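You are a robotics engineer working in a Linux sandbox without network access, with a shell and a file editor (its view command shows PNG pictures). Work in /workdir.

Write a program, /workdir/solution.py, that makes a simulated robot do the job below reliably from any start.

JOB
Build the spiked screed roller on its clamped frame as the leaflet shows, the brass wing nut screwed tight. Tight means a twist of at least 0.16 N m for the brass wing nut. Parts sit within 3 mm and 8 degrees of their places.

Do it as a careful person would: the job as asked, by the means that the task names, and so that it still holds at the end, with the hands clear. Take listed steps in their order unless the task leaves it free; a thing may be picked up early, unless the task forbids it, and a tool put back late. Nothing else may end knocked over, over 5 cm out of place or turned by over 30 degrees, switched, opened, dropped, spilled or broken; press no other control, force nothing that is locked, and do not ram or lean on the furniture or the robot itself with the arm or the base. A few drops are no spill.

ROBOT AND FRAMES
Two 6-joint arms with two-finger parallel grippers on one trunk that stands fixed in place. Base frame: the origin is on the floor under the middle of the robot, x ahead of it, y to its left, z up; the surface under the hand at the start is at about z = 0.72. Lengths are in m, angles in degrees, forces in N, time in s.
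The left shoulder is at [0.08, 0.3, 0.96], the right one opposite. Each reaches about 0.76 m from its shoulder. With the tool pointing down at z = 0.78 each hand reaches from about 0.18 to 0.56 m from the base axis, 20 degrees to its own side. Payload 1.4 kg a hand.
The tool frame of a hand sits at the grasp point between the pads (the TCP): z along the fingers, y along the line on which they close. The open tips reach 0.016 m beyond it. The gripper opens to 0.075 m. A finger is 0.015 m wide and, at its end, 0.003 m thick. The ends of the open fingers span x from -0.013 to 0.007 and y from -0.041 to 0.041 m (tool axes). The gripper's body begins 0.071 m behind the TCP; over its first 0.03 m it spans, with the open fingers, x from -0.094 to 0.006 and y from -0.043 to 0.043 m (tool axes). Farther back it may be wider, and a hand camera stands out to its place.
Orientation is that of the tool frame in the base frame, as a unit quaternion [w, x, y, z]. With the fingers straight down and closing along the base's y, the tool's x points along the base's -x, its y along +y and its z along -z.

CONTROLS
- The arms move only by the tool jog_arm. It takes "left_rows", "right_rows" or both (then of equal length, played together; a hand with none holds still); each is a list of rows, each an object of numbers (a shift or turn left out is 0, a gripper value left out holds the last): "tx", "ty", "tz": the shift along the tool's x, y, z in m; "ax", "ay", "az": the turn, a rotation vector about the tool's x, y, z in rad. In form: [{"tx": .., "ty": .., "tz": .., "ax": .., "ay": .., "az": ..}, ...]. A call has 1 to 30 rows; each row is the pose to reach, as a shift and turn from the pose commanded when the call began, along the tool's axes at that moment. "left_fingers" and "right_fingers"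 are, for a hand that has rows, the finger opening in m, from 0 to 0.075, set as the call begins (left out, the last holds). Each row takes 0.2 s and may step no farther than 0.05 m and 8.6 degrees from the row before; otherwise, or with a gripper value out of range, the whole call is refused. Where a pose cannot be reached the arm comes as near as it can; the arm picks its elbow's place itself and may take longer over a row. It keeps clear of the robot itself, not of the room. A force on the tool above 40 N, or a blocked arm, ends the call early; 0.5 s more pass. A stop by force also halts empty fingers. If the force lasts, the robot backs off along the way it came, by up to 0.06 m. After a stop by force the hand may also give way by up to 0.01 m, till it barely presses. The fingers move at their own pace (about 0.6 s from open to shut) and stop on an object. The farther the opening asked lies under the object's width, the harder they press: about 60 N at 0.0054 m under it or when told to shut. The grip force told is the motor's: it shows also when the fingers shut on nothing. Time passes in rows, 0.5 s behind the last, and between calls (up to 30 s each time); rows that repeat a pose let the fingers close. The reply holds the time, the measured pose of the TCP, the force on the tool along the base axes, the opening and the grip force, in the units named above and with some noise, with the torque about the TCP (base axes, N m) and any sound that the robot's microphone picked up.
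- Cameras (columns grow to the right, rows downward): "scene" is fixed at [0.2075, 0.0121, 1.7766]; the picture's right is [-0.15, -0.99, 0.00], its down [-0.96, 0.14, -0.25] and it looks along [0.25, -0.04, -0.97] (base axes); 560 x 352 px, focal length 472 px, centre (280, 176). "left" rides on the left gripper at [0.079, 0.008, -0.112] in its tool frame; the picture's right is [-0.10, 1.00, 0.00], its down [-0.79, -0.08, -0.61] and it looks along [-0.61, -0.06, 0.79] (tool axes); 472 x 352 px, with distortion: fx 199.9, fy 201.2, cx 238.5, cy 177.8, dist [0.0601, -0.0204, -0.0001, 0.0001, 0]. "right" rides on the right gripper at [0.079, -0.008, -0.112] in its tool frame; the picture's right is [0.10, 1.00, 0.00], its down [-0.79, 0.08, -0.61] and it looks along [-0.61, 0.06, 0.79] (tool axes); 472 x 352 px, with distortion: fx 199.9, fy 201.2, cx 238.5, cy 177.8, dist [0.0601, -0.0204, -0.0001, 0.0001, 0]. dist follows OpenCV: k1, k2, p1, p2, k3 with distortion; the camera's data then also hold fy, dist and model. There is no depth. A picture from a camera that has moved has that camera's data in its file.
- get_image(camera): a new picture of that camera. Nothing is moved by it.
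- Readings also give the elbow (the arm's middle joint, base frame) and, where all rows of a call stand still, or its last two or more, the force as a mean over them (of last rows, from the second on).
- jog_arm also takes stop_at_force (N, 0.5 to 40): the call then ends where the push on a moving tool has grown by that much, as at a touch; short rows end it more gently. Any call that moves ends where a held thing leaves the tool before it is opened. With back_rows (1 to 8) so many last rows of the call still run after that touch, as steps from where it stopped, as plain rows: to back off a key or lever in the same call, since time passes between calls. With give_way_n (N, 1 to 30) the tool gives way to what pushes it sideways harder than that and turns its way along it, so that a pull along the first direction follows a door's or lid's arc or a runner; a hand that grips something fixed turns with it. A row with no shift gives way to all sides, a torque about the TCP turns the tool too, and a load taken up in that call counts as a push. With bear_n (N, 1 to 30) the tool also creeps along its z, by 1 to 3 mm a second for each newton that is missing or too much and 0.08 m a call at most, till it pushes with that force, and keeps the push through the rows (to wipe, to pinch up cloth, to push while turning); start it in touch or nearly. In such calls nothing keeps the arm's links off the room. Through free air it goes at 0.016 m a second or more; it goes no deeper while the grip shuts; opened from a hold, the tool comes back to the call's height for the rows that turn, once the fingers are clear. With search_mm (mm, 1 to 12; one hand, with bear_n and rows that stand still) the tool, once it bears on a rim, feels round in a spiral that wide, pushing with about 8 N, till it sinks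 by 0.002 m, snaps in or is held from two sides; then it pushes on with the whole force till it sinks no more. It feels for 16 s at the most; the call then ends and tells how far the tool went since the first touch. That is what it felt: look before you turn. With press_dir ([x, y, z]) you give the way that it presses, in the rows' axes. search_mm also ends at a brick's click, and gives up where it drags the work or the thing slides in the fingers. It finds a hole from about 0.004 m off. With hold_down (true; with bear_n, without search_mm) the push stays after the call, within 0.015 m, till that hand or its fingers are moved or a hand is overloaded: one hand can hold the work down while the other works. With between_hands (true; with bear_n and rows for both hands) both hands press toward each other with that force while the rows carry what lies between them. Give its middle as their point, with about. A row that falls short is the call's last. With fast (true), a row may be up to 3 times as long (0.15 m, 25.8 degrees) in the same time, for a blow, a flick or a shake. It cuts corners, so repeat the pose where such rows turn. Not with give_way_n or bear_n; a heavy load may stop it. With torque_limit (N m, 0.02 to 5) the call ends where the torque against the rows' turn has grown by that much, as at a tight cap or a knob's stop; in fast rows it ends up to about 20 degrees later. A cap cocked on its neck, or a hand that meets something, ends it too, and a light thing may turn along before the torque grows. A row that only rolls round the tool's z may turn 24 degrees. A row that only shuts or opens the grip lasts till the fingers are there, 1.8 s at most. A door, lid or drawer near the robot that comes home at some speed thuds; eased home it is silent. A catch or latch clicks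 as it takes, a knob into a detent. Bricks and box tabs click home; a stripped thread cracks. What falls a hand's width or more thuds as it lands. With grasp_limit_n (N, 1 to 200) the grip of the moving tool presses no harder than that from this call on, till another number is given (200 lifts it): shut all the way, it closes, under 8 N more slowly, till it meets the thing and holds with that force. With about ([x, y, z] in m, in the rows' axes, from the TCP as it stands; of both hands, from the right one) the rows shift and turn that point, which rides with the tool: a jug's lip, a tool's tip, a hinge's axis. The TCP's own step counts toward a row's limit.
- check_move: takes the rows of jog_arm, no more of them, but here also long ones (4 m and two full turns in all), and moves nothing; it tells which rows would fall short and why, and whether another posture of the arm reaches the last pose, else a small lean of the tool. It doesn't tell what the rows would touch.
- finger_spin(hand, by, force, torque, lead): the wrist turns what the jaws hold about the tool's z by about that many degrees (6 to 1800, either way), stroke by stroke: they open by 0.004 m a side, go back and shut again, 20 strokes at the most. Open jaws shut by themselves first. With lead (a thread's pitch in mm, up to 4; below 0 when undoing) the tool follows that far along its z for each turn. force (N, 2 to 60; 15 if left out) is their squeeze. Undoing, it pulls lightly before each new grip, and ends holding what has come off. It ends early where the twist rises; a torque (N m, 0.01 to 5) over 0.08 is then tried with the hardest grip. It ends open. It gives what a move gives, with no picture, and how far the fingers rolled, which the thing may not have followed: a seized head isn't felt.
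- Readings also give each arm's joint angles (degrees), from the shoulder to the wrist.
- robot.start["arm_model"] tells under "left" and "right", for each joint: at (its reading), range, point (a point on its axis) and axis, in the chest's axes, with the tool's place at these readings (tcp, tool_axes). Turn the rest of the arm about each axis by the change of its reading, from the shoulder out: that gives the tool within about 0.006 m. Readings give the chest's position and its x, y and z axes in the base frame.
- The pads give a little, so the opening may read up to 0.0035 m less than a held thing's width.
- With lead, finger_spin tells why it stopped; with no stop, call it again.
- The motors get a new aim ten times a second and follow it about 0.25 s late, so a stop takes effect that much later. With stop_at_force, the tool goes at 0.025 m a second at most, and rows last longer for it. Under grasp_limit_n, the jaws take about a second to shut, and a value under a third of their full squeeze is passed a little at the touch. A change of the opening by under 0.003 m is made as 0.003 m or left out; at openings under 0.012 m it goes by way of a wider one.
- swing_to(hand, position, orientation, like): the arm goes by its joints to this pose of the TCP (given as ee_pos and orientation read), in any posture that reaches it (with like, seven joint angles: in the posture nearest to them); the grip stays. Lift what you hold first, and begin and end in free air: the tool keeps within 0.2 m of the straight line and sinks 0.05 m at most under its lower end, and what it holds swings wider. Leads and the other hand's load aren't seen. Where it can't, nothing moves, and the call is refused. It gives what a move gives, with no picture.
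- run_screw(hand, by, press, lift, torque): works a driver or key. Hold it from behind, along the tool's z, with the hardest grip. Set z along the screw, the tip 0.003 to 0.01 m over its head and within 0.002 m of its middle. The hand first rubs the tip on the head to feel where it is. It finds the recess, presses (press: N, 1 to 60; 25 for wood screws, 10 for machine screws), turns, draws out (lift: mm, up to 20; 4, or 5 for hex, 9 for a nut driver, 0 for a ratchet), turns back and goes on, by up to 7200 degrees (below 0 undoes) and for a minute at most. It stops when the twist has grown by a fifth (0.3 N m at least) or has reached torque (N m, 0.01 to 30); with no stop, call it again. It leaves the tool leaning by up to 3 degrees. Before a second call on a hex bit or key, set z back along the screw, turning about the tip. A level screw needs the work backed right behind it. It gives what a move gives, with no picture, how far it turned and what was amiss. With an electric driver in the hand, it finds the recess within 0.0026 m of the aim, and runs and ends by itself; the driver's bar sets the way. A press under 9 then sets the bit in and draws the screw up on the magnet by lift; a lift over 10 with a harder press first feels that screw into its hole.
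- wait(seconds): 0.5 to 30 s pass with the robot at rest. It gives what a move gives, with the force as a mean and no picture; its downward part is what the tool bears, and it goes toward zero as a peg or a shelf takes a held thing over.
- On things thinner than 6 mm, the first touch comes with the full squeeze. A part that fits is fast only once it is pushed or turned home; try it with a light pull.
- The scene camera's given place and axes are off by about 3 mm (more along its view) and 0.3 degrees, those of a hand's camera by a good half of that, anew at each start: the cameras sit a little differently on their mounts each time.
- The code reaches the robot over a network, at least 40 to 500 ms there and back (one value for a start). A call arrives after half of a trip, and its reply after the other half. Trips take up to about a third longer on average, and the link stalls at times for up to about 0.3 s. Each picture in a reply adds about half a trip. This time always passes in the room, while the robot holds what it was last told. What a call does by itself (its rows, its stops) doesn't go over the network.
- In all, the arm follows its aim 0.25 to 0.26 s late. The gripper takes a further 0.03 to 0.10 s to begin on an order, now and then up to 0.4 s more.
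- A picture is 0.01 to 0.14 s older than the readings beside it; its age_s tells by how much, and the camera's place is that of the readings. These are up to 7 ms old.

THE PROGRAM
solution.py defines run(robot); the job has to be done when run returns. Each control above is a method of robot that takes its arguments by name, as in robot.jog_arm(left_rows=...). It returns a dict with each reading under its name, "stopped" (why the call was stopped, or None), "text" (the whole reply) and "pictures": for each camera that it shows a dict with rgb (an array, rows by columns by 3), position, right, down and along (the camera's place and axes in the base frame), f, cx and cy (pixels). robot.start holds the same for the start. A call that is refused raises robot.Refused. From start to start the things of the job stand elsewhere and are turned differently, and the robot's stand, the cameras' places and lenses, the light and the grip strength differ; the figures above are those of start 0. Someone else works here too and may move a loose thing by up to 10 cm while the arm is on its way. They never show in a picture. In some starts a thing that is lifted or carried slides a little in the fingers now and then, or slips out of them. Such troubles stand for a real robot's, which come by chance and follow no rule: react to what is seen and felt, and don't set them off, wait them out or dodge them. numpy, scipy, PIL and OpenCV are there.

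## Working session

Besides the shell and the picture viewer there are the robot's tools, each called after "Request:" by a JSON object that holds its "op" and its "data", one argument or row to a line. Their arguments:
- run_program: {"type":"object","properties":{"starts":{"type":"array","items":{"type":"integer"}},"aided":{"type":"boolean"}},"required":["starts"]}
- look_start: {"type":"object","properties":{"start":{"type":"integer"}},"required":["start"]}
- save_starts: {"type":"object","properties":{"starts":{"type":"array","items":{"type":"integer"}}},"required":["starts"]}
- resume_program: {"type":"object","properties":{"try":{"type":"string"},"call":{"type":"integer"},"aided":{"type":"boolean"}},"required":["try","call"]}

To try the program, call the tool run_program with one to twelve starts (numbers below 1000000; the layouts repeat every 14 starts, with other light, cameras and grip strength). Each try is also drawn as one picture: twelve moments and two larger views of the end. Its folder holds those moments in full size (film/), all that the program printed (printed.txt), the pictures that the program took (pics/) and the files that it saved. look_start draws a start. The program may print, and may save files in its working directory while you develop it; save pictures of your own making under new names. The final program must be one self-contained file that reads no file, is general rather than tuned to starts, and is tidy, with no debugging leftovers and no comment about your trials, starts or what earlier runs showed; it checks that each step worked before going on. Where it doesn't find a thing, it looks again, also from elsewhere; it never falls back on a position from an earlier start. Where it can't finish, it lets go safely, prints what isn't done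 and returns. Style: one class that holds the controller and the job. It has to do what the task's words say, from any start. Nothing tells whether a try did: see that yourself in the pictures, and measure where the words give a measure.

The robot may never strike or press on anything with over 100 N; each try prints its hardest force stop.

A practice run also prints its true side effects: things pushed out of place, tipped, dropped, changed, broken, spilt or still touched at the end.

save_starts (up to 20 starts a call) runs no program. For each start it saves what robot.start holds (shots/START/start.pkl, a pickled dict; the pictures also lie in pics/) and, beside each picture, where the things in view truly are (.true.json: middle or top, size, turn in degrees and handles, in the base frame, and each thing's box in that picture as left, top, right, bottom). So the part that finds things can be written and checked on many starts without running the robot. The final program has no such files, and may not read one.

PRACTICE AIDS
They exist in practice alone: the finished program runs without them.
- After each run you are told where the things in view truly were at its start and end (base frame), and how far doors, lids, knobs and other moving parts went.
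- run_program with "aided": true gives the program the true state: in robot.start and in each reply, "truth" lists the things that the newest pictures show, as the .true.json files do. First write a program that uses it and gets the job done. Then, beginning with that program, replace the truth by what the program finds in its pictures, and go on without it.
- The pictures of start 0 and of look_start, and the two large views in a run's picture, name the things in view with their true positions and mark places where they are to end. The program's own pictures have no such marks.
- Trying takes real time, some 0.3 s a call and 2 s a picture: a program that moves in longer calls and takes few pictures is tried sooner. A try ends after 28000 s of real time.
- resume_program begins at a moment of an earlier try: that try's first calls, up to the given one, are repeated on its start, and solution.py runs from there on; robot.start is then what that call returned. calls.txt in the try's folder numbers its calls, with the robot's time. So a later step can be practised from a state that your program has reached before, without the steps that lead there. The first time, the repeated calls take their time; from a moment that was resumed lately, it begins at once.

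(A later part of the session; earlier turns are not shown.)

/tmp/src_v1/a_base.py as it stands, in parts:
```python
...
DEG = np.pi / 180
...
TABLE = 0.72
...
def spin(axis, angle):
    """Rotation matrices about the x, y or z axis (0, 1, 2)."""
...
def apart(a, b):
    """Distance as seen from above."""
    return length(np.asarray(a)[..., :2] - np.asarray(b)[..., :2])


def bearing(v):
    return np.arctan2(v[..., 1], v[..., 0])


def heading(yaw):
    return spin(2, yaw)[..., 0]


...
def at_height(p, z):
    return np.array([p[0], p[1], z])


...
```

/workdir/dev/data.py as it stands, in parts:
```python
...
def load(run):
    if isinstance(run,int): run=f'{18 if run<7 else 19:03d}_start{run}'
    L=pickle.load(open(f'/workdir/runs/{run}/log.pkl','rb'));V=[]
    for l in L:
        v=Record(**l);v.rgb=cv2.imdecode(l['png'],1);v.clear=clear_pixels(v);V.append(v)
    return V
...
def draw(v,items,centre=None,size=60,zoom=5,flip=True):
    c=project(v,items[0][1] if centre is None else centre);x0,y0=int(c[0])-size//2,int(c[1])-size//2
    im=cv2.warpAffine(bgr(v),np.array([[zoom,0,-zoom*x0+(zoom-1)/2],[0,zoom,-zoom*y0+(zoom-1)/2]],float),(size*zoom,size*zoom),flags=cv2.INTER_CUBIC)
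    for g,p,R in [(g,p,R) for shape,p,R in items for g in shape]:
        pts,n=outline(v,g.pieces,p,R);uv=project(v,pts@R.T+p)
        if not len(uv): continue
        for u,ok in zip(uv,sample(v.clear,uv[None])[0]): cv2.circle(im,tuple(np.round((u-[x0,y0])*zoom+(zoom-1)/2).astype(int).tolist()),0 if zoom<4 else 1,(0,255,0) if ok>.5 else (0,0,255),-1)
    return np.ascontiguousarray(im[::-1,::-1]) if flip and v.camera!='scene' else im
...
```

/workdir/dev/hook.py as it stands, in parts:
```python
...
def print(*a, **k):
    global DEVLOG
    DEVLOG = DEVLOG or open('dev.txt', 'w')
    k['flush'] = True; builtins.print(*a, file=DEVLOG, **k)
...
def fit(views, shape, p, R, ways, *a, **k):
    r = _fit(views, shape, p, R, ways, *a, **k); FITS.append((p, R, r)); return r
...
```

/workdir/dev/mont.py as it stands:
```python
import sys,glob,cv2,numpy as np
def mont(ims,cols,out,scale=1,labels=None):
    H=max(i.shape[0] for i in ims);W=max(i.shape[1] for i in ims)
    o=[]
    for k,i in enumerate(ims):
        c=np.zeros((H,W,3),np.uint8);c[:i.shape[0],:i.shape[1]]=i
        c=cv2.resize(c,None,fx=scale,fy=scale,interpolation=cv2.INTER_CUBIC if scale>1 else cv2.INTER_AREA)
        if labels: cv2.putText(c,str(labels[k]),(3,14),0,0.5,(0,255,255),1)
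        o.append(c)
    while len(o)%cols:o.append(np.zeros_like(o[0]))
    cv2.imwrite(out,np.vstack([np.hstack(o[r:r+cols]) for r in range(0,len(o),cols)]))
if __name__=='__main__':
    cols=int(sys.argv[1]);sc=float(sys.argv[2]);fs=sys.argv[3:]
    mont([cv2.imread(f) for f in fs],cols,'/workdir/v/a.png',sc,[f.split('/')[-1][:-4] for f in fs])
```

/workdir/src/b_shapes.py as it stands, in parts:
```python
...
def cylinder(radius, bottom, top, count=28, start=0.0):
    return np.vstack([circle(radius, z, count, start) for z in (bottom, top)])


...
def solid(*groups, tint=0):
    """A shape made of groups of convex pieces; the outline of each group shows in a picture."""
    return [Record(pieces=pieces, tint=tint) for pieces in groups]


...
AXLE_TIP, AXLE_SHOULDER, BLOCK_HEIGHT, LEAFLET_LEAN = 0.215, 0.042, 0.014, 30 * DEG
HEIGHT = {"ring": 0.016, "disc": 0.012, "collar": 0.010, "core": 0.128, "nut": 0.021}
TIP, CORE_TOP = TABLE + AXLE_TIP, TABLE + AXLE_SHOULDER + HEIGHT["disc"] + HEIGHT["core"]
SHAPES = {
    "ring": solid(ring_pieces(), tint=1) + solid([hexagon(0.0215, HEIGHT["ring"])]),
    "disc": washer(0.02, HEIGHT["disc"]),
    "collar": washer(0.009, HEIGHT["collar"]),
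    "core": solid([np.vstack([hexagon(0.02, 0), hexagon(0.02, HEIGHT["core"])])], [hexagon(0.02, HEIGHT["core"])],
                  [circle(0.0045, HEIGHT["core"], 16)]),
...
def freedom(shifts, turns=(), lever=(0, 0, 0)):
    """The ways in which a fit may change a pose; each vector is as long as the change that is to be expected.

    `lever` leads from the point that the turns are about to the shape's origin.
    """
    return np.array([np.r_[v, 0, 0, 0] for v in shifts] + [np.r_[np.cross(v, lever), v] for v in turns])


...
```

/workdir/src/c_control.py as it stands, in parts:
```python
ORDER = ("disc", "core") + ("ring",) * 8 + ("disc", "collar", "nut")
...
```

```bash
cd /workdir && head -60 runs/052_start29/dev.txt | cut -c1-260
```

```text
[85 75s] checkpoint 0 cpu 28
frame [409.8 -98.8 720. ] [('ri', 4.73), ('ri', 4.67), ('ri', 4.56), ('ri', 4.5), ('ri', 4.4), ('ri', 3.61), ('ri', 3.61), ('ri', 3.53), ('co', 3.61), ('di', 3.48), ('di', 2.26), ('nu', 4.53), ('co', 3.35)]
[88 107s] approach disc right fit yaw -60 tilt 45 cost 3.3 [ 340.8 -379.2  720. ]
[89 107s] locate True score 0.77/0.77 moved [ 2.8 -0.1  0. ] vs truth [3.5 2.7 0. ] tilt 0/0
[95 114s] picked close look 0.79 [-0.  -0.6  0.8] widths [0.0382] lead [0. 0. 0.]
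[97 116s] DROP disc [ 349.8 -232.6  889.3]
  HEARD 98 thud
Setback: a move was stopped: dropped
[99 119s] checkpoint 0 cpu 30
[105 124s] NOT SEATED disc [('0.08', array([ 1.4, -2.3,  3.1]))] []
[108 126s] NOT SEATED disc [('-0.03', array([-0.3,  0.2,  1.4]))] []
[111 130s] NOT SEATED disc [('-0.02', array([ 0. , -0.1,  6.2]))] []
[114 132s] NOT SEATED disc [('0.03', array([-0.7,  1.1,  0.2]))] []
[117 133s] NOT SEATED disc [('0.05', array([ 0.5, -1.8, -0.1]))] []
[194 200s] searched [('ring', [405.0, 156.0], '4.64'), ('ring', [287.0, 63.0], '4.64'), ('ring', [543.0, 158.0], '4.59'), ('ring', [295.0, 177.0], '4.40'), ('ring', [479.0, 59.0], '4.07'), ('ring', [500.0, -270.0], '3.72'), ('ring', [369.0, -31.0], '3.64'), ('
[194 200s]    truth disc {(0.347, -0.232, 0.726): 0, (0.42, -0.287, 0.726): 0} found [(array([ 348.3, -230.1,  726. ]), np.True_, 3.2, 0.62), (array([ 421.2, -285.2,  726. ]), np.True_, 2.9, 0.62)]
[197 218s] approach disc right fit yaw -60 tilt 45 cost 3.5 [ 348.3 -230.1  720. ]
[198 218s] locate True score 0.77/0.77 moved [ 2.4 -0.3  0. ] vs truth [1.4 1.8 0. ] tilt 0/0
[204 225s] picked close look 0.77 [0.  0.6 1.1] widths [0.0386] lead [0. 0. 0.]
[208 229s] held ['0.69'] change [0. 1. 1.] [0. 0. 0.] vs truth [ 3.7  0.6 -0.3] tilt 0/0
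[211 238s] sweep disc right [-0.2  0.3 -8.6] yaw 30 off 1 tilt 45 axle 0.45 at 0.3
[219 252s] slid on *-17 t1.3,3.7 t0.9,-2.5 to 0.8339 of 0.8354 in 8 calls
[224 256s] SEATED disc [('0.57', array([-0.2,  0.2, -0. ]))] [(0.768, 'disc')]
[224 256s] checkpoint 1 cpu 44
[227 261s] approach core right fit yaw -1 tilt 40 cost 0.5 [ 527.  -187.1  734. ]
[228 261s] locate True score 0.54/0.54 moved [ 0.2 -2.   0. ] vs truth [ 1.2 -0.1 -0. ] tilt 0/0 dyaw -2
[236 270s] picked close look 0.49 [ 0.   0.3 -0.1] widths [0.0192] lead [ 0.1 -0.6 -1.3]
[238 271s] DROP core [ 492.7 -191.7  844. ]
Setback: a move was stopped: dropped
[240 273s] checkpoint 1 cpu 45
[246 279s] NOT SEATED core [('0.03', array([ 2.3, -3.8,  1.7]))] [(0.768, 'disc')]
[249 280s] NOT SEATED core [('-0.15', array([-1.5,  0.8, -3.2]))] [(0.768, 'disc')]
[252 283s] NOT SEATED core [('0.13', array([ 0.2, -6.9,  0.3]))] [(0.768, 'disc')]
[255 285s] NOT SEATED core [('0.08', array([-3. ,  4.9,  0.9]))] [(0.768, 'disc')]
[258 287s] SEATED core [('0.27', array([ 1.9, -6.2, -0.1]))] [(0.768, 'disc')]
[341 358s] searched [('ring', [543.0, 158.0], '4.65'), ('ring', [405.0, 156.0], '4.60'), ('ring', [294.0, 177.0], '4.59'), ('ring', [479.0, 59.0], '4.59'), ('ring', [287.0, 63.0], '4.56'), ('ring', [369.0, -31.0], '3.64'), ('ring', [500.0, -272.0], '3.23'), ('
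[341 358s]    truth ring {(0.405, 0.155, 0.728): 0, (0.293, 0.177, 0.728): 0, (0.56, -0.032, 0.728): 0, (0.368, -0.032, 0.728): 0, (0.478, 0.058, 0.728): 0, (0.286, 0.062, 0.728): 0, (0.498, -0.273, 0.728): 0, (0.542, 0.157, 0.728): 0} found [(array([ 500. , -
[344 386s] approach ring right fit yaw 40 tilt 45 cost 3.6 [ 500.  -271.9  720. ]
[345 386s] locate True score 0.55/0.55 moved [1.8 3.1 0. ] vs truth [4.1 2.6 0. ] tilt 0/0 dyaw 0
[351 394s] picked close look 0.55 [-0.  -0.7 -0.2] widths [0.0566] lead [0. 0. 0.]
[353 396s] DROP ring [ 408.4 -191.3  902.2]
  HEARD 354 thud
Setback: a move was stopped: dropped
[355 398s] checkpoint 2 cpu 69
[361 403s] NOT SEATED ring [] [(0.768, 'disc')]
[364 405s] NOT SEATED ring [] [(0.768, 'disc')]
[367 408s] NOT SEATED ring [] [(0.768, 'disc')]
[370 410s] NOT SEATED ring [] [(0.768, 'disc')]
[373 411s] NOT SEATED ring [] [(0.768, 'disc')]
[450 478s] searched [('ring', [543.0, 158.0], '4.46'), ('ring', [405.0, 155.0], '4.29'), ('ring', [479.0, 59.0], '4.28'), ('ring', [287.0, 63.0], '4.18'), ('ring', [369.0, -32.0], '3.88'), ('ring', [294.0, 177.0], '3.66'), ('ring', [561.0, -31.0], '2.13'), ('d
[450 478s]    truth ring {(0.405, 0.155, 0.728): 0, (0.293, 0.177, 0.728): 0, (0.56, -0.032, 0.728): 0, (0.368, -0.032, 0.728): 0, (0.478, 0.058, 0.728): 0, (0.286, 0.062, 0.728): 0, (0.403, -0.193, 0.748): 0, (0.542, 0.157, 0.728): 0} found [(array([293.9, 17
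[453 507s] approach ring left fit yaw 10 tilt 45 cost 3.5 [405.4 155.3 720. ]
[454 507s] locate True score 0.52/0.52 moved [3.9 0.6 0. ] vs truth [4.3 0.9 0. ] tilt 0/0 dyaw 0
[461 514s] picked close look 0.52 [0.  0.8 1.4] widths [0.0566] lead [-0.4 -0.1 -1.6]
[464 518s] held ['0.38'] change [0.  0.1 0.7] [ 0.  -0.   0.6] vs truth [ 4.  -0.2 -1.2] tilt 0/1 dyaw -0
[468 528s] sweep ring left [ -3.6  -1.3 -17.3] yaw -54 off -5 tilt 45 axle 0.53 at -1.1
[470 530s] NOT ON t-2.3,8.2 t-2.8,-5.1 to 0.8765 of 0.8344 in 2 calls
[476 536s] held ['0.37'] change [0.  0.3 0.3] [-0.   0.   0.6] vs truth [ 4.   1.1 -1.9] tilt 0/1 dyaw -0
[480 546s] sweep ring left [ -3.6  -0.4 -18.8] yaw -54 off -5 tilt 45 axle 0.52 at -0.0
[482 548s] NOT ON t-2.3,7.6 t-3.0,-5.6 to 0.8717 of 0.8340 in 2 calls
```

```bash
cd /workdir && for k in core disc collar nut; do echo "== $k"; grep -h "SEATED $k" runs/04[3-9]*/dev.txt runs/05*/dev.txt | sed -e 's/array//; s/^\[[0-9]* [0-9]*s\] //' | cut -c1-100 | sed -e "s/ $k//" | tr -s ' ' | paste - - | head -40; done
```

```text
== core
SEATED [('0.37', ([-0.3, 0.4, 0.7]))] [(0.768, 'disc'), (0.838, 'core')]	SEATED [('0.27', ([ 0.8, -0.8, -3.2]))] [(0.768, 'disc'), (0.838, 'core')]
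SEATED [('0.38', ([-0.1, 0.2, -2.9]))] [(0.768, 'disc'), (0.838, 'core')]	SEATED [('0.35', ([-1.2, -2.1, -2.4]))] [(0.768, 'disc'), (0.838, 'core')]
SEATED [('0.34', ([-0.1, 0.2, -2.8]))] [(0.768, 'disc'), (0.838, 'core')]	SEATED [('0.36', ([ 0.8, -0.8, -0. ]))] [(0.768, 'disc'), (0.838, 'core')]
SEATED [('0.37', ([ 0.6, -0.9, -3.3]))] [(0.768, 'disc'), (0.838, 'core')]	SEATED [('0.32', ([-0.2, 1.4, -2.8]))] [(0.768, 'disc'), (0.838, 'core')]
SEATED [('0.30', ([ 0.5, -0.8, -2.4]))] [(0.768, 'disc'), (0.838, 'core')]	SEATED [('0.37', ([-1.2, 1.1, -0.5]))] [(0.768, 'disc'), (0.838, 'core')]
SEATED [('0.34', ([ 0.4, -0.5, 0.4]))] [(0.768, 'disc'), (0.838, 'core')]	SEATED [('0.37', ([ 0.1, -0.1, -3.4]))] [(0.768, 'disc'), (0.838, 'core')]
SEATED [('0.45', ([-0. , 0.1, -2.4]))] [(0.768, 'disc'), (0.838, 'core')]	SEATED [('0.39', ([ 0.4, -0.6, -2.8]))] [(0.768, 'disc'), (0.838, 'core')]
NOT SEATED [('-0.16', ([-0.5, 0.7, 1.9]))] [(0.768, 'disc')]	NOT SEATED [('0.11', ([ 5.6, -2.7, -4.2]))] [(0.768, 'disc')]
NOT SEATED [('0.03', ([ 0.5, -6.1, -0.1]))] [(0.768, 'disc')]	NOT SEATED [('-0.07', ([ 0.1, -0.1, 2.3]))] [(0.768, 'disc')]
SEATED [('0.28', ([ 1.9, -5.4, -1.7]))] [(0.768, 'disc')]	NOT SEATED [('0.03', ([ 2.3, -3.8, 1.7]))] [(0.768, 'disc')]
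NOT SEATED [('-0.15', ([-1.5, 0.8, -3.2]))] [(0.768, 'disc')]	NOT SEATED [('0.13', ([ 0.2, -6.9, 0.3]))] [(0.768, 'disc')]
NOT SEATED [('0.08', ([-3. , 4.9, 0.9]))] [(0.768, 'disc')]	SEATED [('0.27', ([ 1.9, -6.2, -0.1]))] [(0.768, 'disc')]
== disc
SEATED [('0.50', ([-0.4, 0.6, 1.5]))] [(0.768, 'disc')]	SEATED [('0.45', ([ 0.5, -0.8, 1.1]))] [(0.893, 'ring'), (0.908, 'disc')]
SEATED [('0.44', ([ 0.2, -0.2, -0. ]))] [(0.768, 'disc')]	SEATED [('0.47', ([ 0.6, 0.8, -0.4]))] [(0.893, 'ring'), (0.908, 'disc')]
SEATED [('0.54', ([-0.5, 0.9, 0.1]))] [(0.768, 'disc')]	SEATED [('0.37', ([-0.5, -0.4, 0.2]))] [(0.893, 'ring'), (0.908, 'disc')]
SEATED [('0.40', ([-0.9, -1.6, 1. ]))] [(0.768, 'disc')]	SEATED [('0.52', ([-1.3, -2.4, 1.2]))] [(0.893, 'ring'), (0.908, 'disc')]
SEATED [('0.53', ([ 0.2, -0.4, 0.3]))] [(0.768, 'disc')]	SEATED [('0.49', ([0.8, 0.8, 0.2]))] [(0.893, 'ring'), (0.908, 'disc')]
SEATED [('0.50', ([ 0.6, -0.6, 1. ]))] [(0.768, 'disc')]	SEATED [('0.50', ([-0.3, -0.4, 0.8]))] [(0.893, 'ring'), (0.908, 'disc')]
SEATED [('0.53', ([-0.1, 0.1, 0.2]))] [(0.768, 'disc')]	SEATED [('0.29', ([-0. , 0.1, 0.3]))] [(0.768, 'disc')]
SEATED [('0.31', ([-0.3, 1.5, -0.2]))] [(0.893, 'ring'), (0.908, 'disc')]	SEATED [('0.47', ([ 1. , -1.5, -0.2]))] [(0.893, 'ring'), (0.908, 'disc')]
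SEATED [('0.38', ([ 0.3, -0.5, -0.8]))] [(0.768, 'disc')]	SEATED [('0.35', ([-0.2, -0.2, 0.9]))] [(0.893, 'ring'), (0.908, 'disc')]
SEATED [('0.57', ([ 0.3, -0.3, -0.3]))] [(0.768, 'disc')]	SEATED [('0.48', ([-1.1, 1. , 0.3]))] [(0.893, 'ring'), (0.908, 'disc')]
SEATED [('0.36', ([-0.8, 1. , 0.3]))] [(0.768, 'disc')]	SEATED [('0.51', ([-0.5, -0.5, 2. ]))] [(0.893, 'ring'), (0.908, 'disc')]
SEATED [('0.47', ([-0.3, 0.6, -0.2]))] [(0.768, 'disc')]	SEATED [('0.47', ([0. , 0. , 1.2]))] [(0.893, 'ring'), (0.908, 'disc')]
SEATED [('0.56', ([ 0.4, -0.6, 0.9]))] [(0.768, 'disc')]	SEATED [('0.45', ([-0.1, 0.1, -0.5]))] [(0.893, 'ring'), (0.908, 'disc')]
SEATED [('0.58', ([ 0. , -0. , -0.7]))] [(0.768, 'disc')]	SEATED [('0.46', ([-0.9, -1.2, 1.6]))] [(0.893, 'ring'), (0.908, 'disc')]
NOT SEATED [('-0.02', ([-0.3, 0.4, -2.5]))] []	NOT SEATED [('0.03', ([ 1.1, -0.5, -2.5]))] []
NOT SEATED [('-0.02', ([-0. , 0.1, -5.8]))] []	NOT SEATED [('0.03', ([ 0. , -0. , 0.4]))] []
NOT SEATED [('0.04', ([ 1.1, -3.1, 0.3]))] []	SEATED [('0.61', ([-1.1, 1.6, 0.3]))] [(0.768, 'disc')]
NOT SEATED [('0.08', ([ 1.4, -2.3, 3.1]))] []	NOT SEATED [('-0.03', ([-0.3, 0.2, 1.4]))] []
NOT SEATED [('-0.02', ([ 0. , -0.1, 6.2]))] []	NOT SEATED [('0.03', ([-0.7, 1.1, 0.2]))] []
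NOT SEATED [('0.05', ([ 0.5, -1.8, -0.1]))] []	SEATED [('0.57', ([-0.2, 0.2, -0. ]))] [(0.768, 'disc')]
== collar
SEATED [('0.38', ([-0.4, 0.7, 0.9]))] [(0.908, 'disc'), (0.919, 'llar')]	SEATED [('0.49', ([ 0.7, 1. , -0.8]))] [(0.908, 'disc'), (0.919, 'llar')]
SEATED [('0.45', ([-0.6, -0.5, -0.3]))] [(0.908, 'disc'), (0.919, 'llar')]	SEATED [('0.45', ([-0.7, -1.3, 0.9]))] [(0.908, 'disc'), (0.919, 'llar')]
NOT SEATED [('0.09', ([-0.3, 0.5, -2.3]))] [(0.908, 'disc'), (0.919, 'llar')]	NOT SEATED [('0.15', ([ 0.1, -0.1, -6.2]))] [(0.908, 'disc'), (0.919, 'llar')]
SEATED [('0.42', ([ 0. , 0.8, -1.2]))] [(0.908, 'disc'), (0.919, 'llar')]	SEATED [('0.55', ([ 0.1, 0.1, -0.6]))] [(0.908, 'disc'), (0.919, 'llar')]
SEATED [('0.35', ([-0.2, 1. , -1.2]))] [(0.908, 'disc'), (0.919, 'llar')]	SEATED [('0.42', ([ 0.7, -1.1, -1.1]))] [(0.908, 'disc'), (0.919, 'llar')]
SEATED [('0.46', ([ 0.1, -0.1, -0.6]))] [(0.908, 'disc'), (0.919, 'llar')]	NOT SEATED [('0.28', ([ 0.1, -0.1, -0.3]))] [(0.908, 'disc'), (0.919, 'llar')]
NOT SEATED [('0.09', ([-0.8, 0.2, -2.4]))] [(0.908, 'disc'), (0.919, 'llar')]	SEATED [('0.42', ([-0.2, 0.6, -0.2]))] [(0.908, 'disc'), (0.919, 'llar')]
NOT SEATED [('0.31', ([-0.2, -0.2, -5.1]))] [(0.908, 'disc'), (0.919, 'llar')]	SEATED [('0.44', ([-0.2, -1.1, 0.6]))] [(0.908, 'disc'), (0.919, 'llar')]
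SEATED [('0.50', ([0.6, 0.5, 0.6]))] [(0.908, 'disc'), (0.919, 'llar')]	SEATED [('0.51', ([-0.2, -0.3, 0.6]))] [(0.908, 'disc'), (0.919, 'llar')]
== nut
SEATED [('0.63', ([ 0.6, -0.9, 1.9]))] [(0.919, 'llar'), (0.943, ' nut')]	SEATED [('0.53', ([-0.1, 0.1, 0.8]))] [(0.919, 'llar'), (0.936, ' nut')]
SEATED [('0.41', ([-0.5, -0.8, 0.5]))] [(0.919, 'llar'), (0.943, ' nut')]	SEATED [('0.51', ([-0.5, -0.4, 1.1]))] [(0.919, 'llar'), (0.943, ' nut')]
SEATED [('0.44', ([-1.3, -2.3, 1.7]))] [(0.919, 'llar'), (0.943, ' nut')]	SEATED [('0.42', ([-1.4, -2.4, 1.9]))] [(0.919, 'llar'), (0.936, ' nut')]
SEATED [('0.34', ([ 0.2, 0.3, -0.5]))] [(0.919, 'llar'), (0.936, ' nut')]	SEATED [('0.62', ([-0.6, -0.6, 0.7]))] [(0.919, 'llar'), (0.943, ' nut')]
SEATED [('0.56', ([ 0.3, -0.5, -0.9]))] [(0.919, 'llar'), (0.936, ' nut')]	SEATED [('0.63', ([ 0.7, -0.8, 1.3]))] [(0.919, 'llar'), (0.943, ' nut')]
SEATED [('0.50', ([ 0.8, -0.9, -1.5]))] [(0.919, 'llar'), (0.936, ' nut')]	SEATED [('0.58', ([ 1. , -1.5, 0.1]))] [(0.919, 'llar'), (0.943, ' nut')]
SEATED [('0.52', ([ 0.7, -1.1, -0.6]))] [(0.919, 'llar'), (0.936, ' nut')]	SEATED [('0.38', ([-0. , 0.2, 1.2]))] [(0.919, 'llar'), (0.943, ' nut')]
SEATED [('0.31', ([-0. , 0. , 0.5]))] [(0.919, 'llar'), (0.936, ' nut')]	SEATED [('0.52', ([ 0.5, -0.7, -0.3]))] [(0.919, 'llar'), (0.943, ' nut')]
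SEATED [('0.42', ([ 0.3, -0.4, -0.1]))] [(0.919, 'llar'), (0.936, ' nut')]	SEATED [('0.61', ([ 0.3, -0.2, 0.6]))] [(0.919, 'llar'), (0.943, ' nut')]
NOT SEATED [('0.29', ([-0. , -0.1, 1.1]))] [(0.919, 'llar'), (0.936, ' nut')]	SEATED [('0.32', ([ 0. , -2.7, 1.2]))] [(0.919, 'llar'), (0.936, ' nut')]
SEATED [('0.60', ([ 0.6, -0.7, 1.1]))] [(0.919, 'llar'), (0.943, ' nut')]	SEATED [('0.51', ([-0.5, 0.6, 0.4]))] [(0.919, 'llar'), (0.936, ' nut')]
SEATED [('0.55', ([ 0.7, -1.1, -0.6]))] [(0.919, 'llar'), (0.943, ' nut')]	SEATED [('0.41', ([-0.2, 0.3, -2.7]))] [(0.919, 'llar'), (0.936, ' nut')]
SEATED [('0.57', ([-1. , -1.4, 2.8]))] [(0.919, 'llar'), (0.943, ' nut')]	SEATED [('0.50', ([0.1, 0.2, 2.1]))] [(0.919, 'llar'), (0.936, ' nut')]
```

```bash
cd /workdir && cat dev/data.py dev/v_log.py dev/t_stock.py
```

```text
import sys,glob,pickle,os;sys.path[:0]=['/workdir/dev']
os.environ.setdefault('OMP_NUM_THREADS','1')
exec(''.join(open(f).read() for f in sorted(glob.glob('/workdir/src/*.py'))))
from mont import mont
np.set_printoptions(precision=2,suppress=True,linewidth=170)
def load(run):
    if isinstance(run,int): run=f'{18 if run<7 else 19:03d}_start{run}'
    L=pickle.load(open(f'/workdir/runs/{run}/log.pkl','rb'));V=[]
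    for l in L:
        v=Record(**l);v.rgb=cv2.imdecode(l['png'],1);v.clear=clear_pixels(v);V.append(v)
    return V
def things(V,name):
    return sorted({(tuple(t['centre']),t.get('yaw',0)) for v in V for t in v.truth or [] if t['name'].endswith(name)})
def bgr(v): return np.ascontiguousarray(v.rgb[...,::-1])
def draw(v,items,centre=None,size=60,zoom=5,flip=True):
    c=project(v,items[0][1] if centre is None else centre);x0,y0=int(c[0])-size//2,int(c[1])-size//2
    im=cv2.warpAffine(bgr(v),np.array([[zoom,0,-zoom*x0+(zoom-1)/2],[0,zoom,-zoom*y0+(zoom-1)/2]],float),(size*zoom,size*zoom),flags=cv2.INTER_CUBIC)
    for g,p,R in [(g,p,R) for shape,p,R in items for g in shape]:
        pts,n=outline(v,g.pieces,p,R);uv=project(v,pts@R.T+p)
        if not len(uv): continue
        for u,ok in zip(uv,sample(v.clear,uv[None])[0]): cv2.circle(im,tuple(np.round((u-[x0,y0])*zoom+(zoom-1)/2).astype(int).tolist()),0 if zoom<4 else 1,(0,255,0) if ok>.5 else (0,0,255),-1)
    return np.ascontiguousarray(im[::-1,::-1]) if flip and v.camera!='scene' else im
def offline(V):
    b=RollerBuilder.__new__(RollerBuilder);b.errors={"left": ERROR_MEAN.copy(), "right": ERROR_MEAN.copy(), "scene": np.zeros(30)};b.hand=b.held=b.frame=b.leaflet=b.block=None;b.loose=[];b.built=[];b.key_yaw=0.;b.misses=0;b.chance=np.random.default_rng(0);b.cleared=.3;b.searches=0;b.aim=dict(PARKED);b.command=dict(PARKED);b.lead={h:np.zeros(3) for h in HANDS};b.reading={h+'_gripper_width':.075 for h in HANDS}
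    for v in V: b.place_camera(v)
    return b
def calibrated(i):
    V=load(i);b=offline(V);b.errors,b.marks=pickle.load(open(f'/tmp/cal{i}.pkl','rb'))[:2]
    for v in V: b.place_camera(v)
    return b,V
def state(run,n):
    b=RollerBuilder.__new__(RollerBuilder);vars(b).update(pickle.load(open(f'/workdir/runs/{run}/state_{n}.pkl','rb')));b.reading={h+'_gripper_width':.05 for h in HANDS};return b
exec(open('/workdir/dev/data.py').read())
run,tag=sys.argv[1:3];size=int(sys.argv[3]) if sys.argv[3:] else 120;zoom=int(sys.argv[4]) if sys.argv[4:] else 3
ims=[]
for v in load(run):
    if v.tag in tag.split(',') and (len(sys.argv)<6 or str(v.n) in sys.argv[5].split(',')):
        items=[];c=None
        if v.held: h=Record(**v.held);t=in_room(h,*v.tool);items=[(SHAPES[h.kind],t.p,t.R)];c=t.p-.006*Z
        else: c=v.tool[0]+.06*v.tool[1][:,2]
        if v.tag!='locate' and hasattr(v,'frame'): items+=[(solid([cylinder(.004,AXLE_TIP-.03,AXLE_TIP,16)]),v.frame['p'],np.eye(3))]
        im=draw(v,items,c,size,zoom);cv2.putText(im,str(v.n),(3,14),0,.5,(0,255,255));ims.append(im)
k=1280//(size*zoom)
ims+=[ims[0]*0]*(-len(ims)%k)
cv2.imwrite('v/a.png',np.vstack([np.hstack(ims[i:i+k]) for i in range(0,len(ims),k)]))
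exec(open('/workdir/dev/data.py').read())
for i in map(int,sys.argv[1:]):
    b,V=calibrated(i);b.frame=find_frame(V);b.leaflet=find_leaflet(V,b.frame);b.take_stock(V)
    places = np.array([at_height(thing.p, TABLE) for thing in b.loose])
    b.bare_spots = np.array([a + s * (c - a) for a in places for c in places for s in (.15, .4)])
    T=things(V,'brass wing nut')[0]
    print(i,' '.join('%s %.2f'%(t.kind[:2],t.likeness) for t in b.loose),'nutyaw %.0f'%(wrap(bearing([t for t in b.loose if t.kind=='nut'][0].R[:,0])-T[1]*DEG,np.pi)/DEG),flush=True)
    pickle.dump(vars(b),open(f'/tmp/world{i}.pkl','wb'))
```

```bash
cd /workdir && cat > dev/v_seat.py <<'EOF'
exec(open('/workdir/dev/data.py').read())
kind=sys.argv[1]; ims=[]
for run in sys.argv[2:]:
    for v in load(run):
        if v.tag=='inspect' and len(v.built)<13 and ORDER[len(v.built)]==kind:
            seat=TABLE + AXLE_SHOULDER + sum(HEIGHT[k] for k in v.built if k not in ("core", "nut"))
            p=at_height(v.frame['p'],seat if kind!='nut' else TIP-.0025)
            im=draw(v,[(SHAPES[kind],p,spin(2,v.key_yaw))],p+HEIGHT[kind]*.6*Z,*((200,1) if kind=='core' else (50,4)));cv2.putText(im,run[4:].replace('start','')+':'+str(v.n),(3,14),0,.5,(0,255,255));ims.append(im)
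k=6
ims+=[ims[0]*0]*(-len(ims)%k)
cv2.imwrite('v/a.png',np.vstack([np.hstack(ims[i:i+k]) for i in range(0,len(ims),k)]))
EOF
python dev/v_seat.py core $(ls runs | grep -E '^(051|052|048|047)') 
```

```text
(no output)
```

View /workdir/v/a.png

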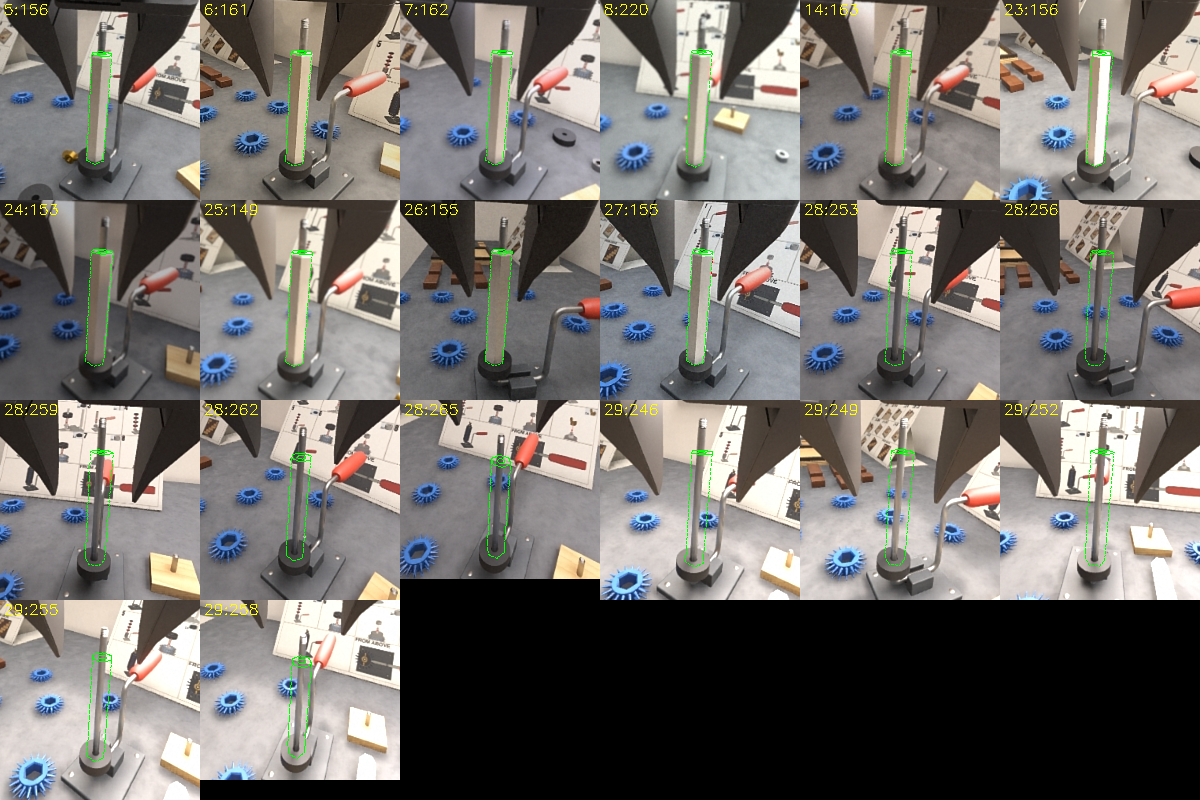

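```bash
cd /workdir && python dev/v_seat.py collar $(ls runs | grep -E '^(051|048|047|049|050|043)') 
```

```text
(no output)
```

View /workdir/v/a.png

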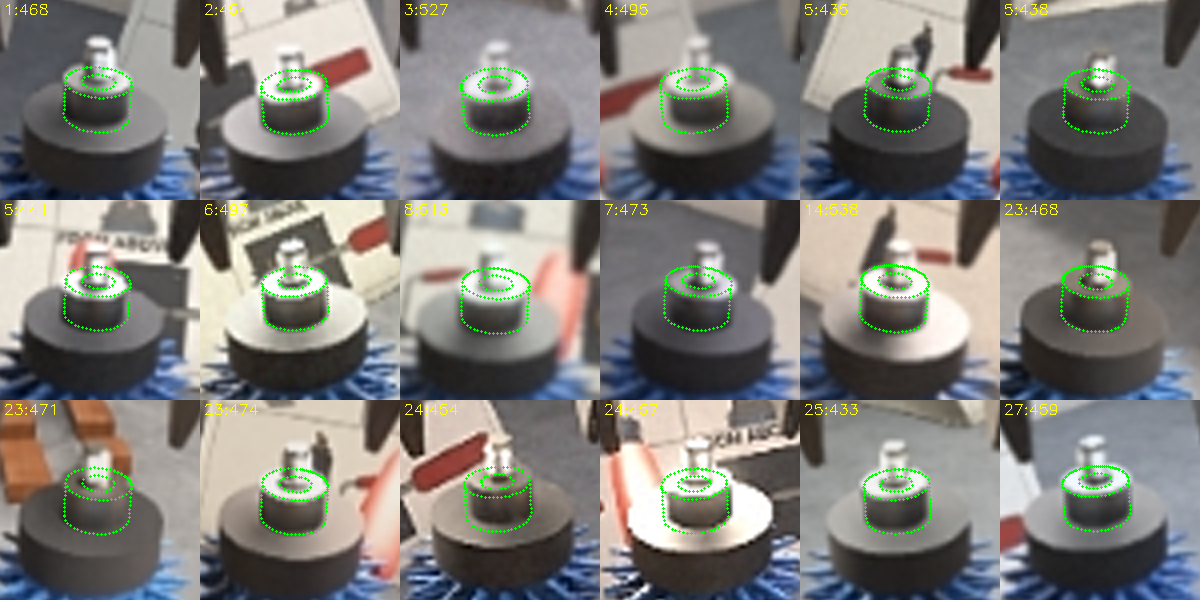

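```bash
cd /workdir && cat > dev/t_seat.py <<'EOF'
exec(open('/workdir/dev/data.py').read())
for run in sys.argv[1:]:
    for v in load(run):
        if v.tag=='inspect' and len(v.built)<2:
            P=v.frame['p'];p=at_height(P,TABLE+AXLE_SHOULDER+.012)
            across = heading(bearing(P - v.p) + np.pi / 2)
            ways=freedom([.001*across,.0015*Z],[4*DEG*Z])
            a=fit([v],SHAPES['core'],p,spin(2,v.key_yaw),ways);b=fit([v],SHAPES['core'][:1],p,spin(2,v.key_yaw),ways)
            c=fit([v],solid([cylinder(.004,0,.128,16)]),p,np.eye(3),ways[:1])
            on=any(t['name'].endswith('core') and apart(t['centre'],P)<.012 for t in v.truth)
            print(run,v.n,on,'all %.2f'%a.score,(a.p-p)*1000,'sil %.2f'%b.score,(b.p-p)*1000,'bare %.2f'%c.score,(c.p-p)*1000)
EOF
python dev/t_seat.py $(ls runs | grep -E '^(051|052|048|047)') | sort -k3,3
```

```text
047_start5 121 False all 0.04 [-0.22  0.4  -5.56] sil 0.04 [-0.22  0.4  -5.56] bare 0.56 [ 0.37 -0.66  0.  ]
047_start6 121 False all -0.01 [ 1.29 -1.37 -3.71] sil -0.01 [ 1.29 -1.37 -3.71] bare 0.46 [ 0.43 -0.45  0.  ]
047_start7 121 False all 0.35 [ 2.88 -4.26 -3.8 ] sil 0.35 [ 2.88 -4.26 -3.8 ] bare 0.65 [-0.04  0.06  0.  ]
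047_start8 137 False all 0.16 [ 0.01 -0.05 -5.07] sil 0.16 [ 0.01 -0.05 -5.07] bare 0.54 [-0.01  0.08  0.  ]
051_start14 122 False all -0.02 [ 0.56 -0.82  2.39] sil -0.02 [ 0.56 -0.82  2.39] bare 0.63 [ 0.28 -0.41  0.  ]
051_start23 114 False all -0.09 [-0.67  0.62  1.04] sil -0.09 [-0.67  0.62  1.04] bare 0.54 [ 0.46 -0.43  0.  ]
051_start24 110 False all 0.23 [ 2.77 -3.45 -4.15] sil 0.23 [ 2.77 -3.45 -4.15] bare 0.45 [-1.09  1.36  0.  ]
051_start25 113 False all 0.23 [ 2.47 -4.    1.86] sil 0.23 [ 2.47 -4.    1.86] bare 0.56 [-0.48  0.77  0.  ]
051_start26 117 False all 0.08 [-0.75  1.2  -4.36] sil 0.08 [-0.75  1.2  -4.36] bare 0.49 [ 0.24 -0.39  0.  ]
051_start27 115 False all -0.04 [ 0.72 -1.02  2.23] sil -0.04 [ 0.72 -1.02  2.23] bare 0.48 [ 0.01 -0.01  0.  ]
052_start28 108 False all 0.26 [ 3.1  -4.45 -1.11] sil 0.26 [ 3.1  -4.45 -1.11] bare 0.65 [-0.22  0.31  0.  ]
052_start28 111 False all 0.30 [ 4.13 -1.96 -1.31] sil 0.30 [ 4.13 -1.96 -1.31] bare 0.51 [-2.83  1.34  0.  ]
052_start28 114 False all 0.02 [ 0.21 -2.94 -1.13] sil 0.02 [ 0.21 -2.94 -1.13] bare 0.48 [-0.05  0.7   0.  ]
052_start28 117 False all 0.12 [ 3.64 -5.35  0.39] sil 0.27 [ 3.34 -4.91 -0.72] bare 0.60 [-0.26  0.39  0.  ]
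052_start28 120 False all 0.19 [ 1.8  -4.99  0.97] sil 0.43 [ 1.43 -3.94  1.36] bare 0.56 [-0.29  0.82  0.  ]
052_start28 231 False all 0.22 [ 2.89 -4.25  1.78] sil 0.22 [ 2.89 -4.25  1.78] bare 0.60 [-1.02  1.5   0.  ]
052_start28 253 False all -0.16 [-0.48  0.7   1.87] sil -0.03 [-0.45  0.67  1.8 ] bare 0.56 [-0.4   0.59  0.  ]
052_start28 256 False all 0.11 [ 5.56 -2.69 -4.2 ] sil 0.25 [ 5.38 -2.6  -3.29] bare 0.50 [-1.15  0.56  0.  ]
052_start28 259 False all 0.03 [ 0.46 -6.12 -0.1 ] sil 0.24 [ 0.44 -5.91  0.46] bare 0.49 [-0.08  1.1   0.  ]
052_start28 262 False all -0.07 [ 0.06 -0.09  2.34] sil -0.01 [ 0.02 -0.02  2.59] bare 0.52 [-0.23  0.34  0.  ]
052_start28 265 False all 0.28 [ 1.86 -5.36 -1.69] sil 0.38 [ 1.69 -4.87  1.74] bare 0.46 [-0.44  1.28  0.  ]
052_start29 105 False all 0.28 [ 1.97 -3.2   0.4 ] sil 0.28 [ 1.97 -3.2   0.4 ] bare 0.66 [-1.23  2.    0.  ]
052_start29 108 False all -0.06 [-2.36  1.31  2.32] sil -0.06 [-2.36  1.31  2.32] bare 0.44 [-1.25  0.7   0.  ]
052_start29 111 False all -0.07 [-0.04  1.26 -2.5 ] sil -0.07 [-0.04  1.26 -2.5 ] bare 0.61 [ 0.   -0.11  0.  ]
052_start29 114 False all 0.05 [ 2.95 -4.77  1.74] sil 0.27 [ 2.72 -4.4   1.45] bare 0.63 [-0.32  0.52  0.  ]
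052_start29 117 False all -0.05 [-0.04  0.12  2.9 ] sil 0.10 [ 0.08 -0.27  0.19] bare 0.50 [-0.24  0.77  0.  ]
052_start29 224 False all 0.28 [-3.25  5.23  2.13] sil 0.28 [-3.25  5.23  2.13] bare 0.68 [-0.21  0.34  0.  ]
052_start29 246 False all 0.03 [ 2.34 -3.81  1.65] sil 0.26 [ 2.31 -3.76  1.61] bare 0.61 [-0.91  1.48  0.  ]
052_start29 249 False all -0.15 [-1.49  0.82 -3.23] sil -0.08 [-1.46  0.81  1.64] bare 0.42 [-1.14  0.63  0.  ]
052_start29 252 False all 0.13 [ 0.16 -6.92  0.31] sil -0.04 [-0.05  2.27  0.1 ] bare 0.57 [-0.02  0.68  0.  ]
052_start29 255 False all 0.08 [-3.01  4.95  0.87] sil 0.22 [-2.87  4.71  2.57] bare 0.61 [-0.06  0.09  0.  ]
052_start29 258 False all 0.27 [ 1.88 -6.17 -0.07] sil 0.41 [ 1.84 -6.04 -0.64] bare 0.54 [ 0.01 -0.03  0.  ]
047_start5 156 True all 0.34 [-0.12  0.22 -2.77] sil 0.48 [-0.16  0.29  1.02] bare 0.50 [ 2.54 -4.52  0.  ]
047_start6 161 True all 0.36 [ 0.76 -0.81 -0.05] sil 0.53 [ 0.65 -0.7   1.87] bare 0.47 [-2.96  3.17  0.  ]
047_start7 162 True all 0.37 [ 0.59 -0.88 -3.27] sil 0.41 [ 0.63 -0.94  0.41] bare 0.41 [-2.26  3.39  0.  ]
047_start8 220 True all 0.32 [-0.25  1.4  -2.76] sil 0.38 [-0.19  1.1   1.14] bare 0.36 [ 0.62 -3.49  0.  ]
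051_start14 163 True all 0.30 [ 0.54 -0.8  -2.38] sil 0.34 [ 0.49 -0.72 -0.02] bare 0.27 [ 2.11 -3.1   0.  ]
051_start23 156 True all 0.37 [-1.2   1.09 -0.52] sil 0.59 [-1.27  1.15  0.04] bare 0.40 [ 2.66 -2.41  0.  ]
051_start24 153 True all 0.34 [ 0.39 -0.49  0.37] sil 0.53 [ 0.37 -0.46  1.47] bare 0.19 [ 1.43 -1.81  0.  ]
051_start25 149 True all 0.37 [ 0.07 -0.12 -3.43] sil 0.46 [-0.03  0.05 -0.11] bare 0.33 [ 1.61 -2.57  0.  ]
051_start26 155 True all 0.45 [-0.04  0.07 -2.41] sil 0.51 [-0.03  0.05  1.09] bare 0.27 [-3.38  5.37  0.  ]
051_start27 155 True all 0.39 [ 0.44 -0.62 -2.8 ] sil 0.50 [ 0.62 -0.89  1.41] bare 0.32 [ 1.95 -2.8   0.  ]
```

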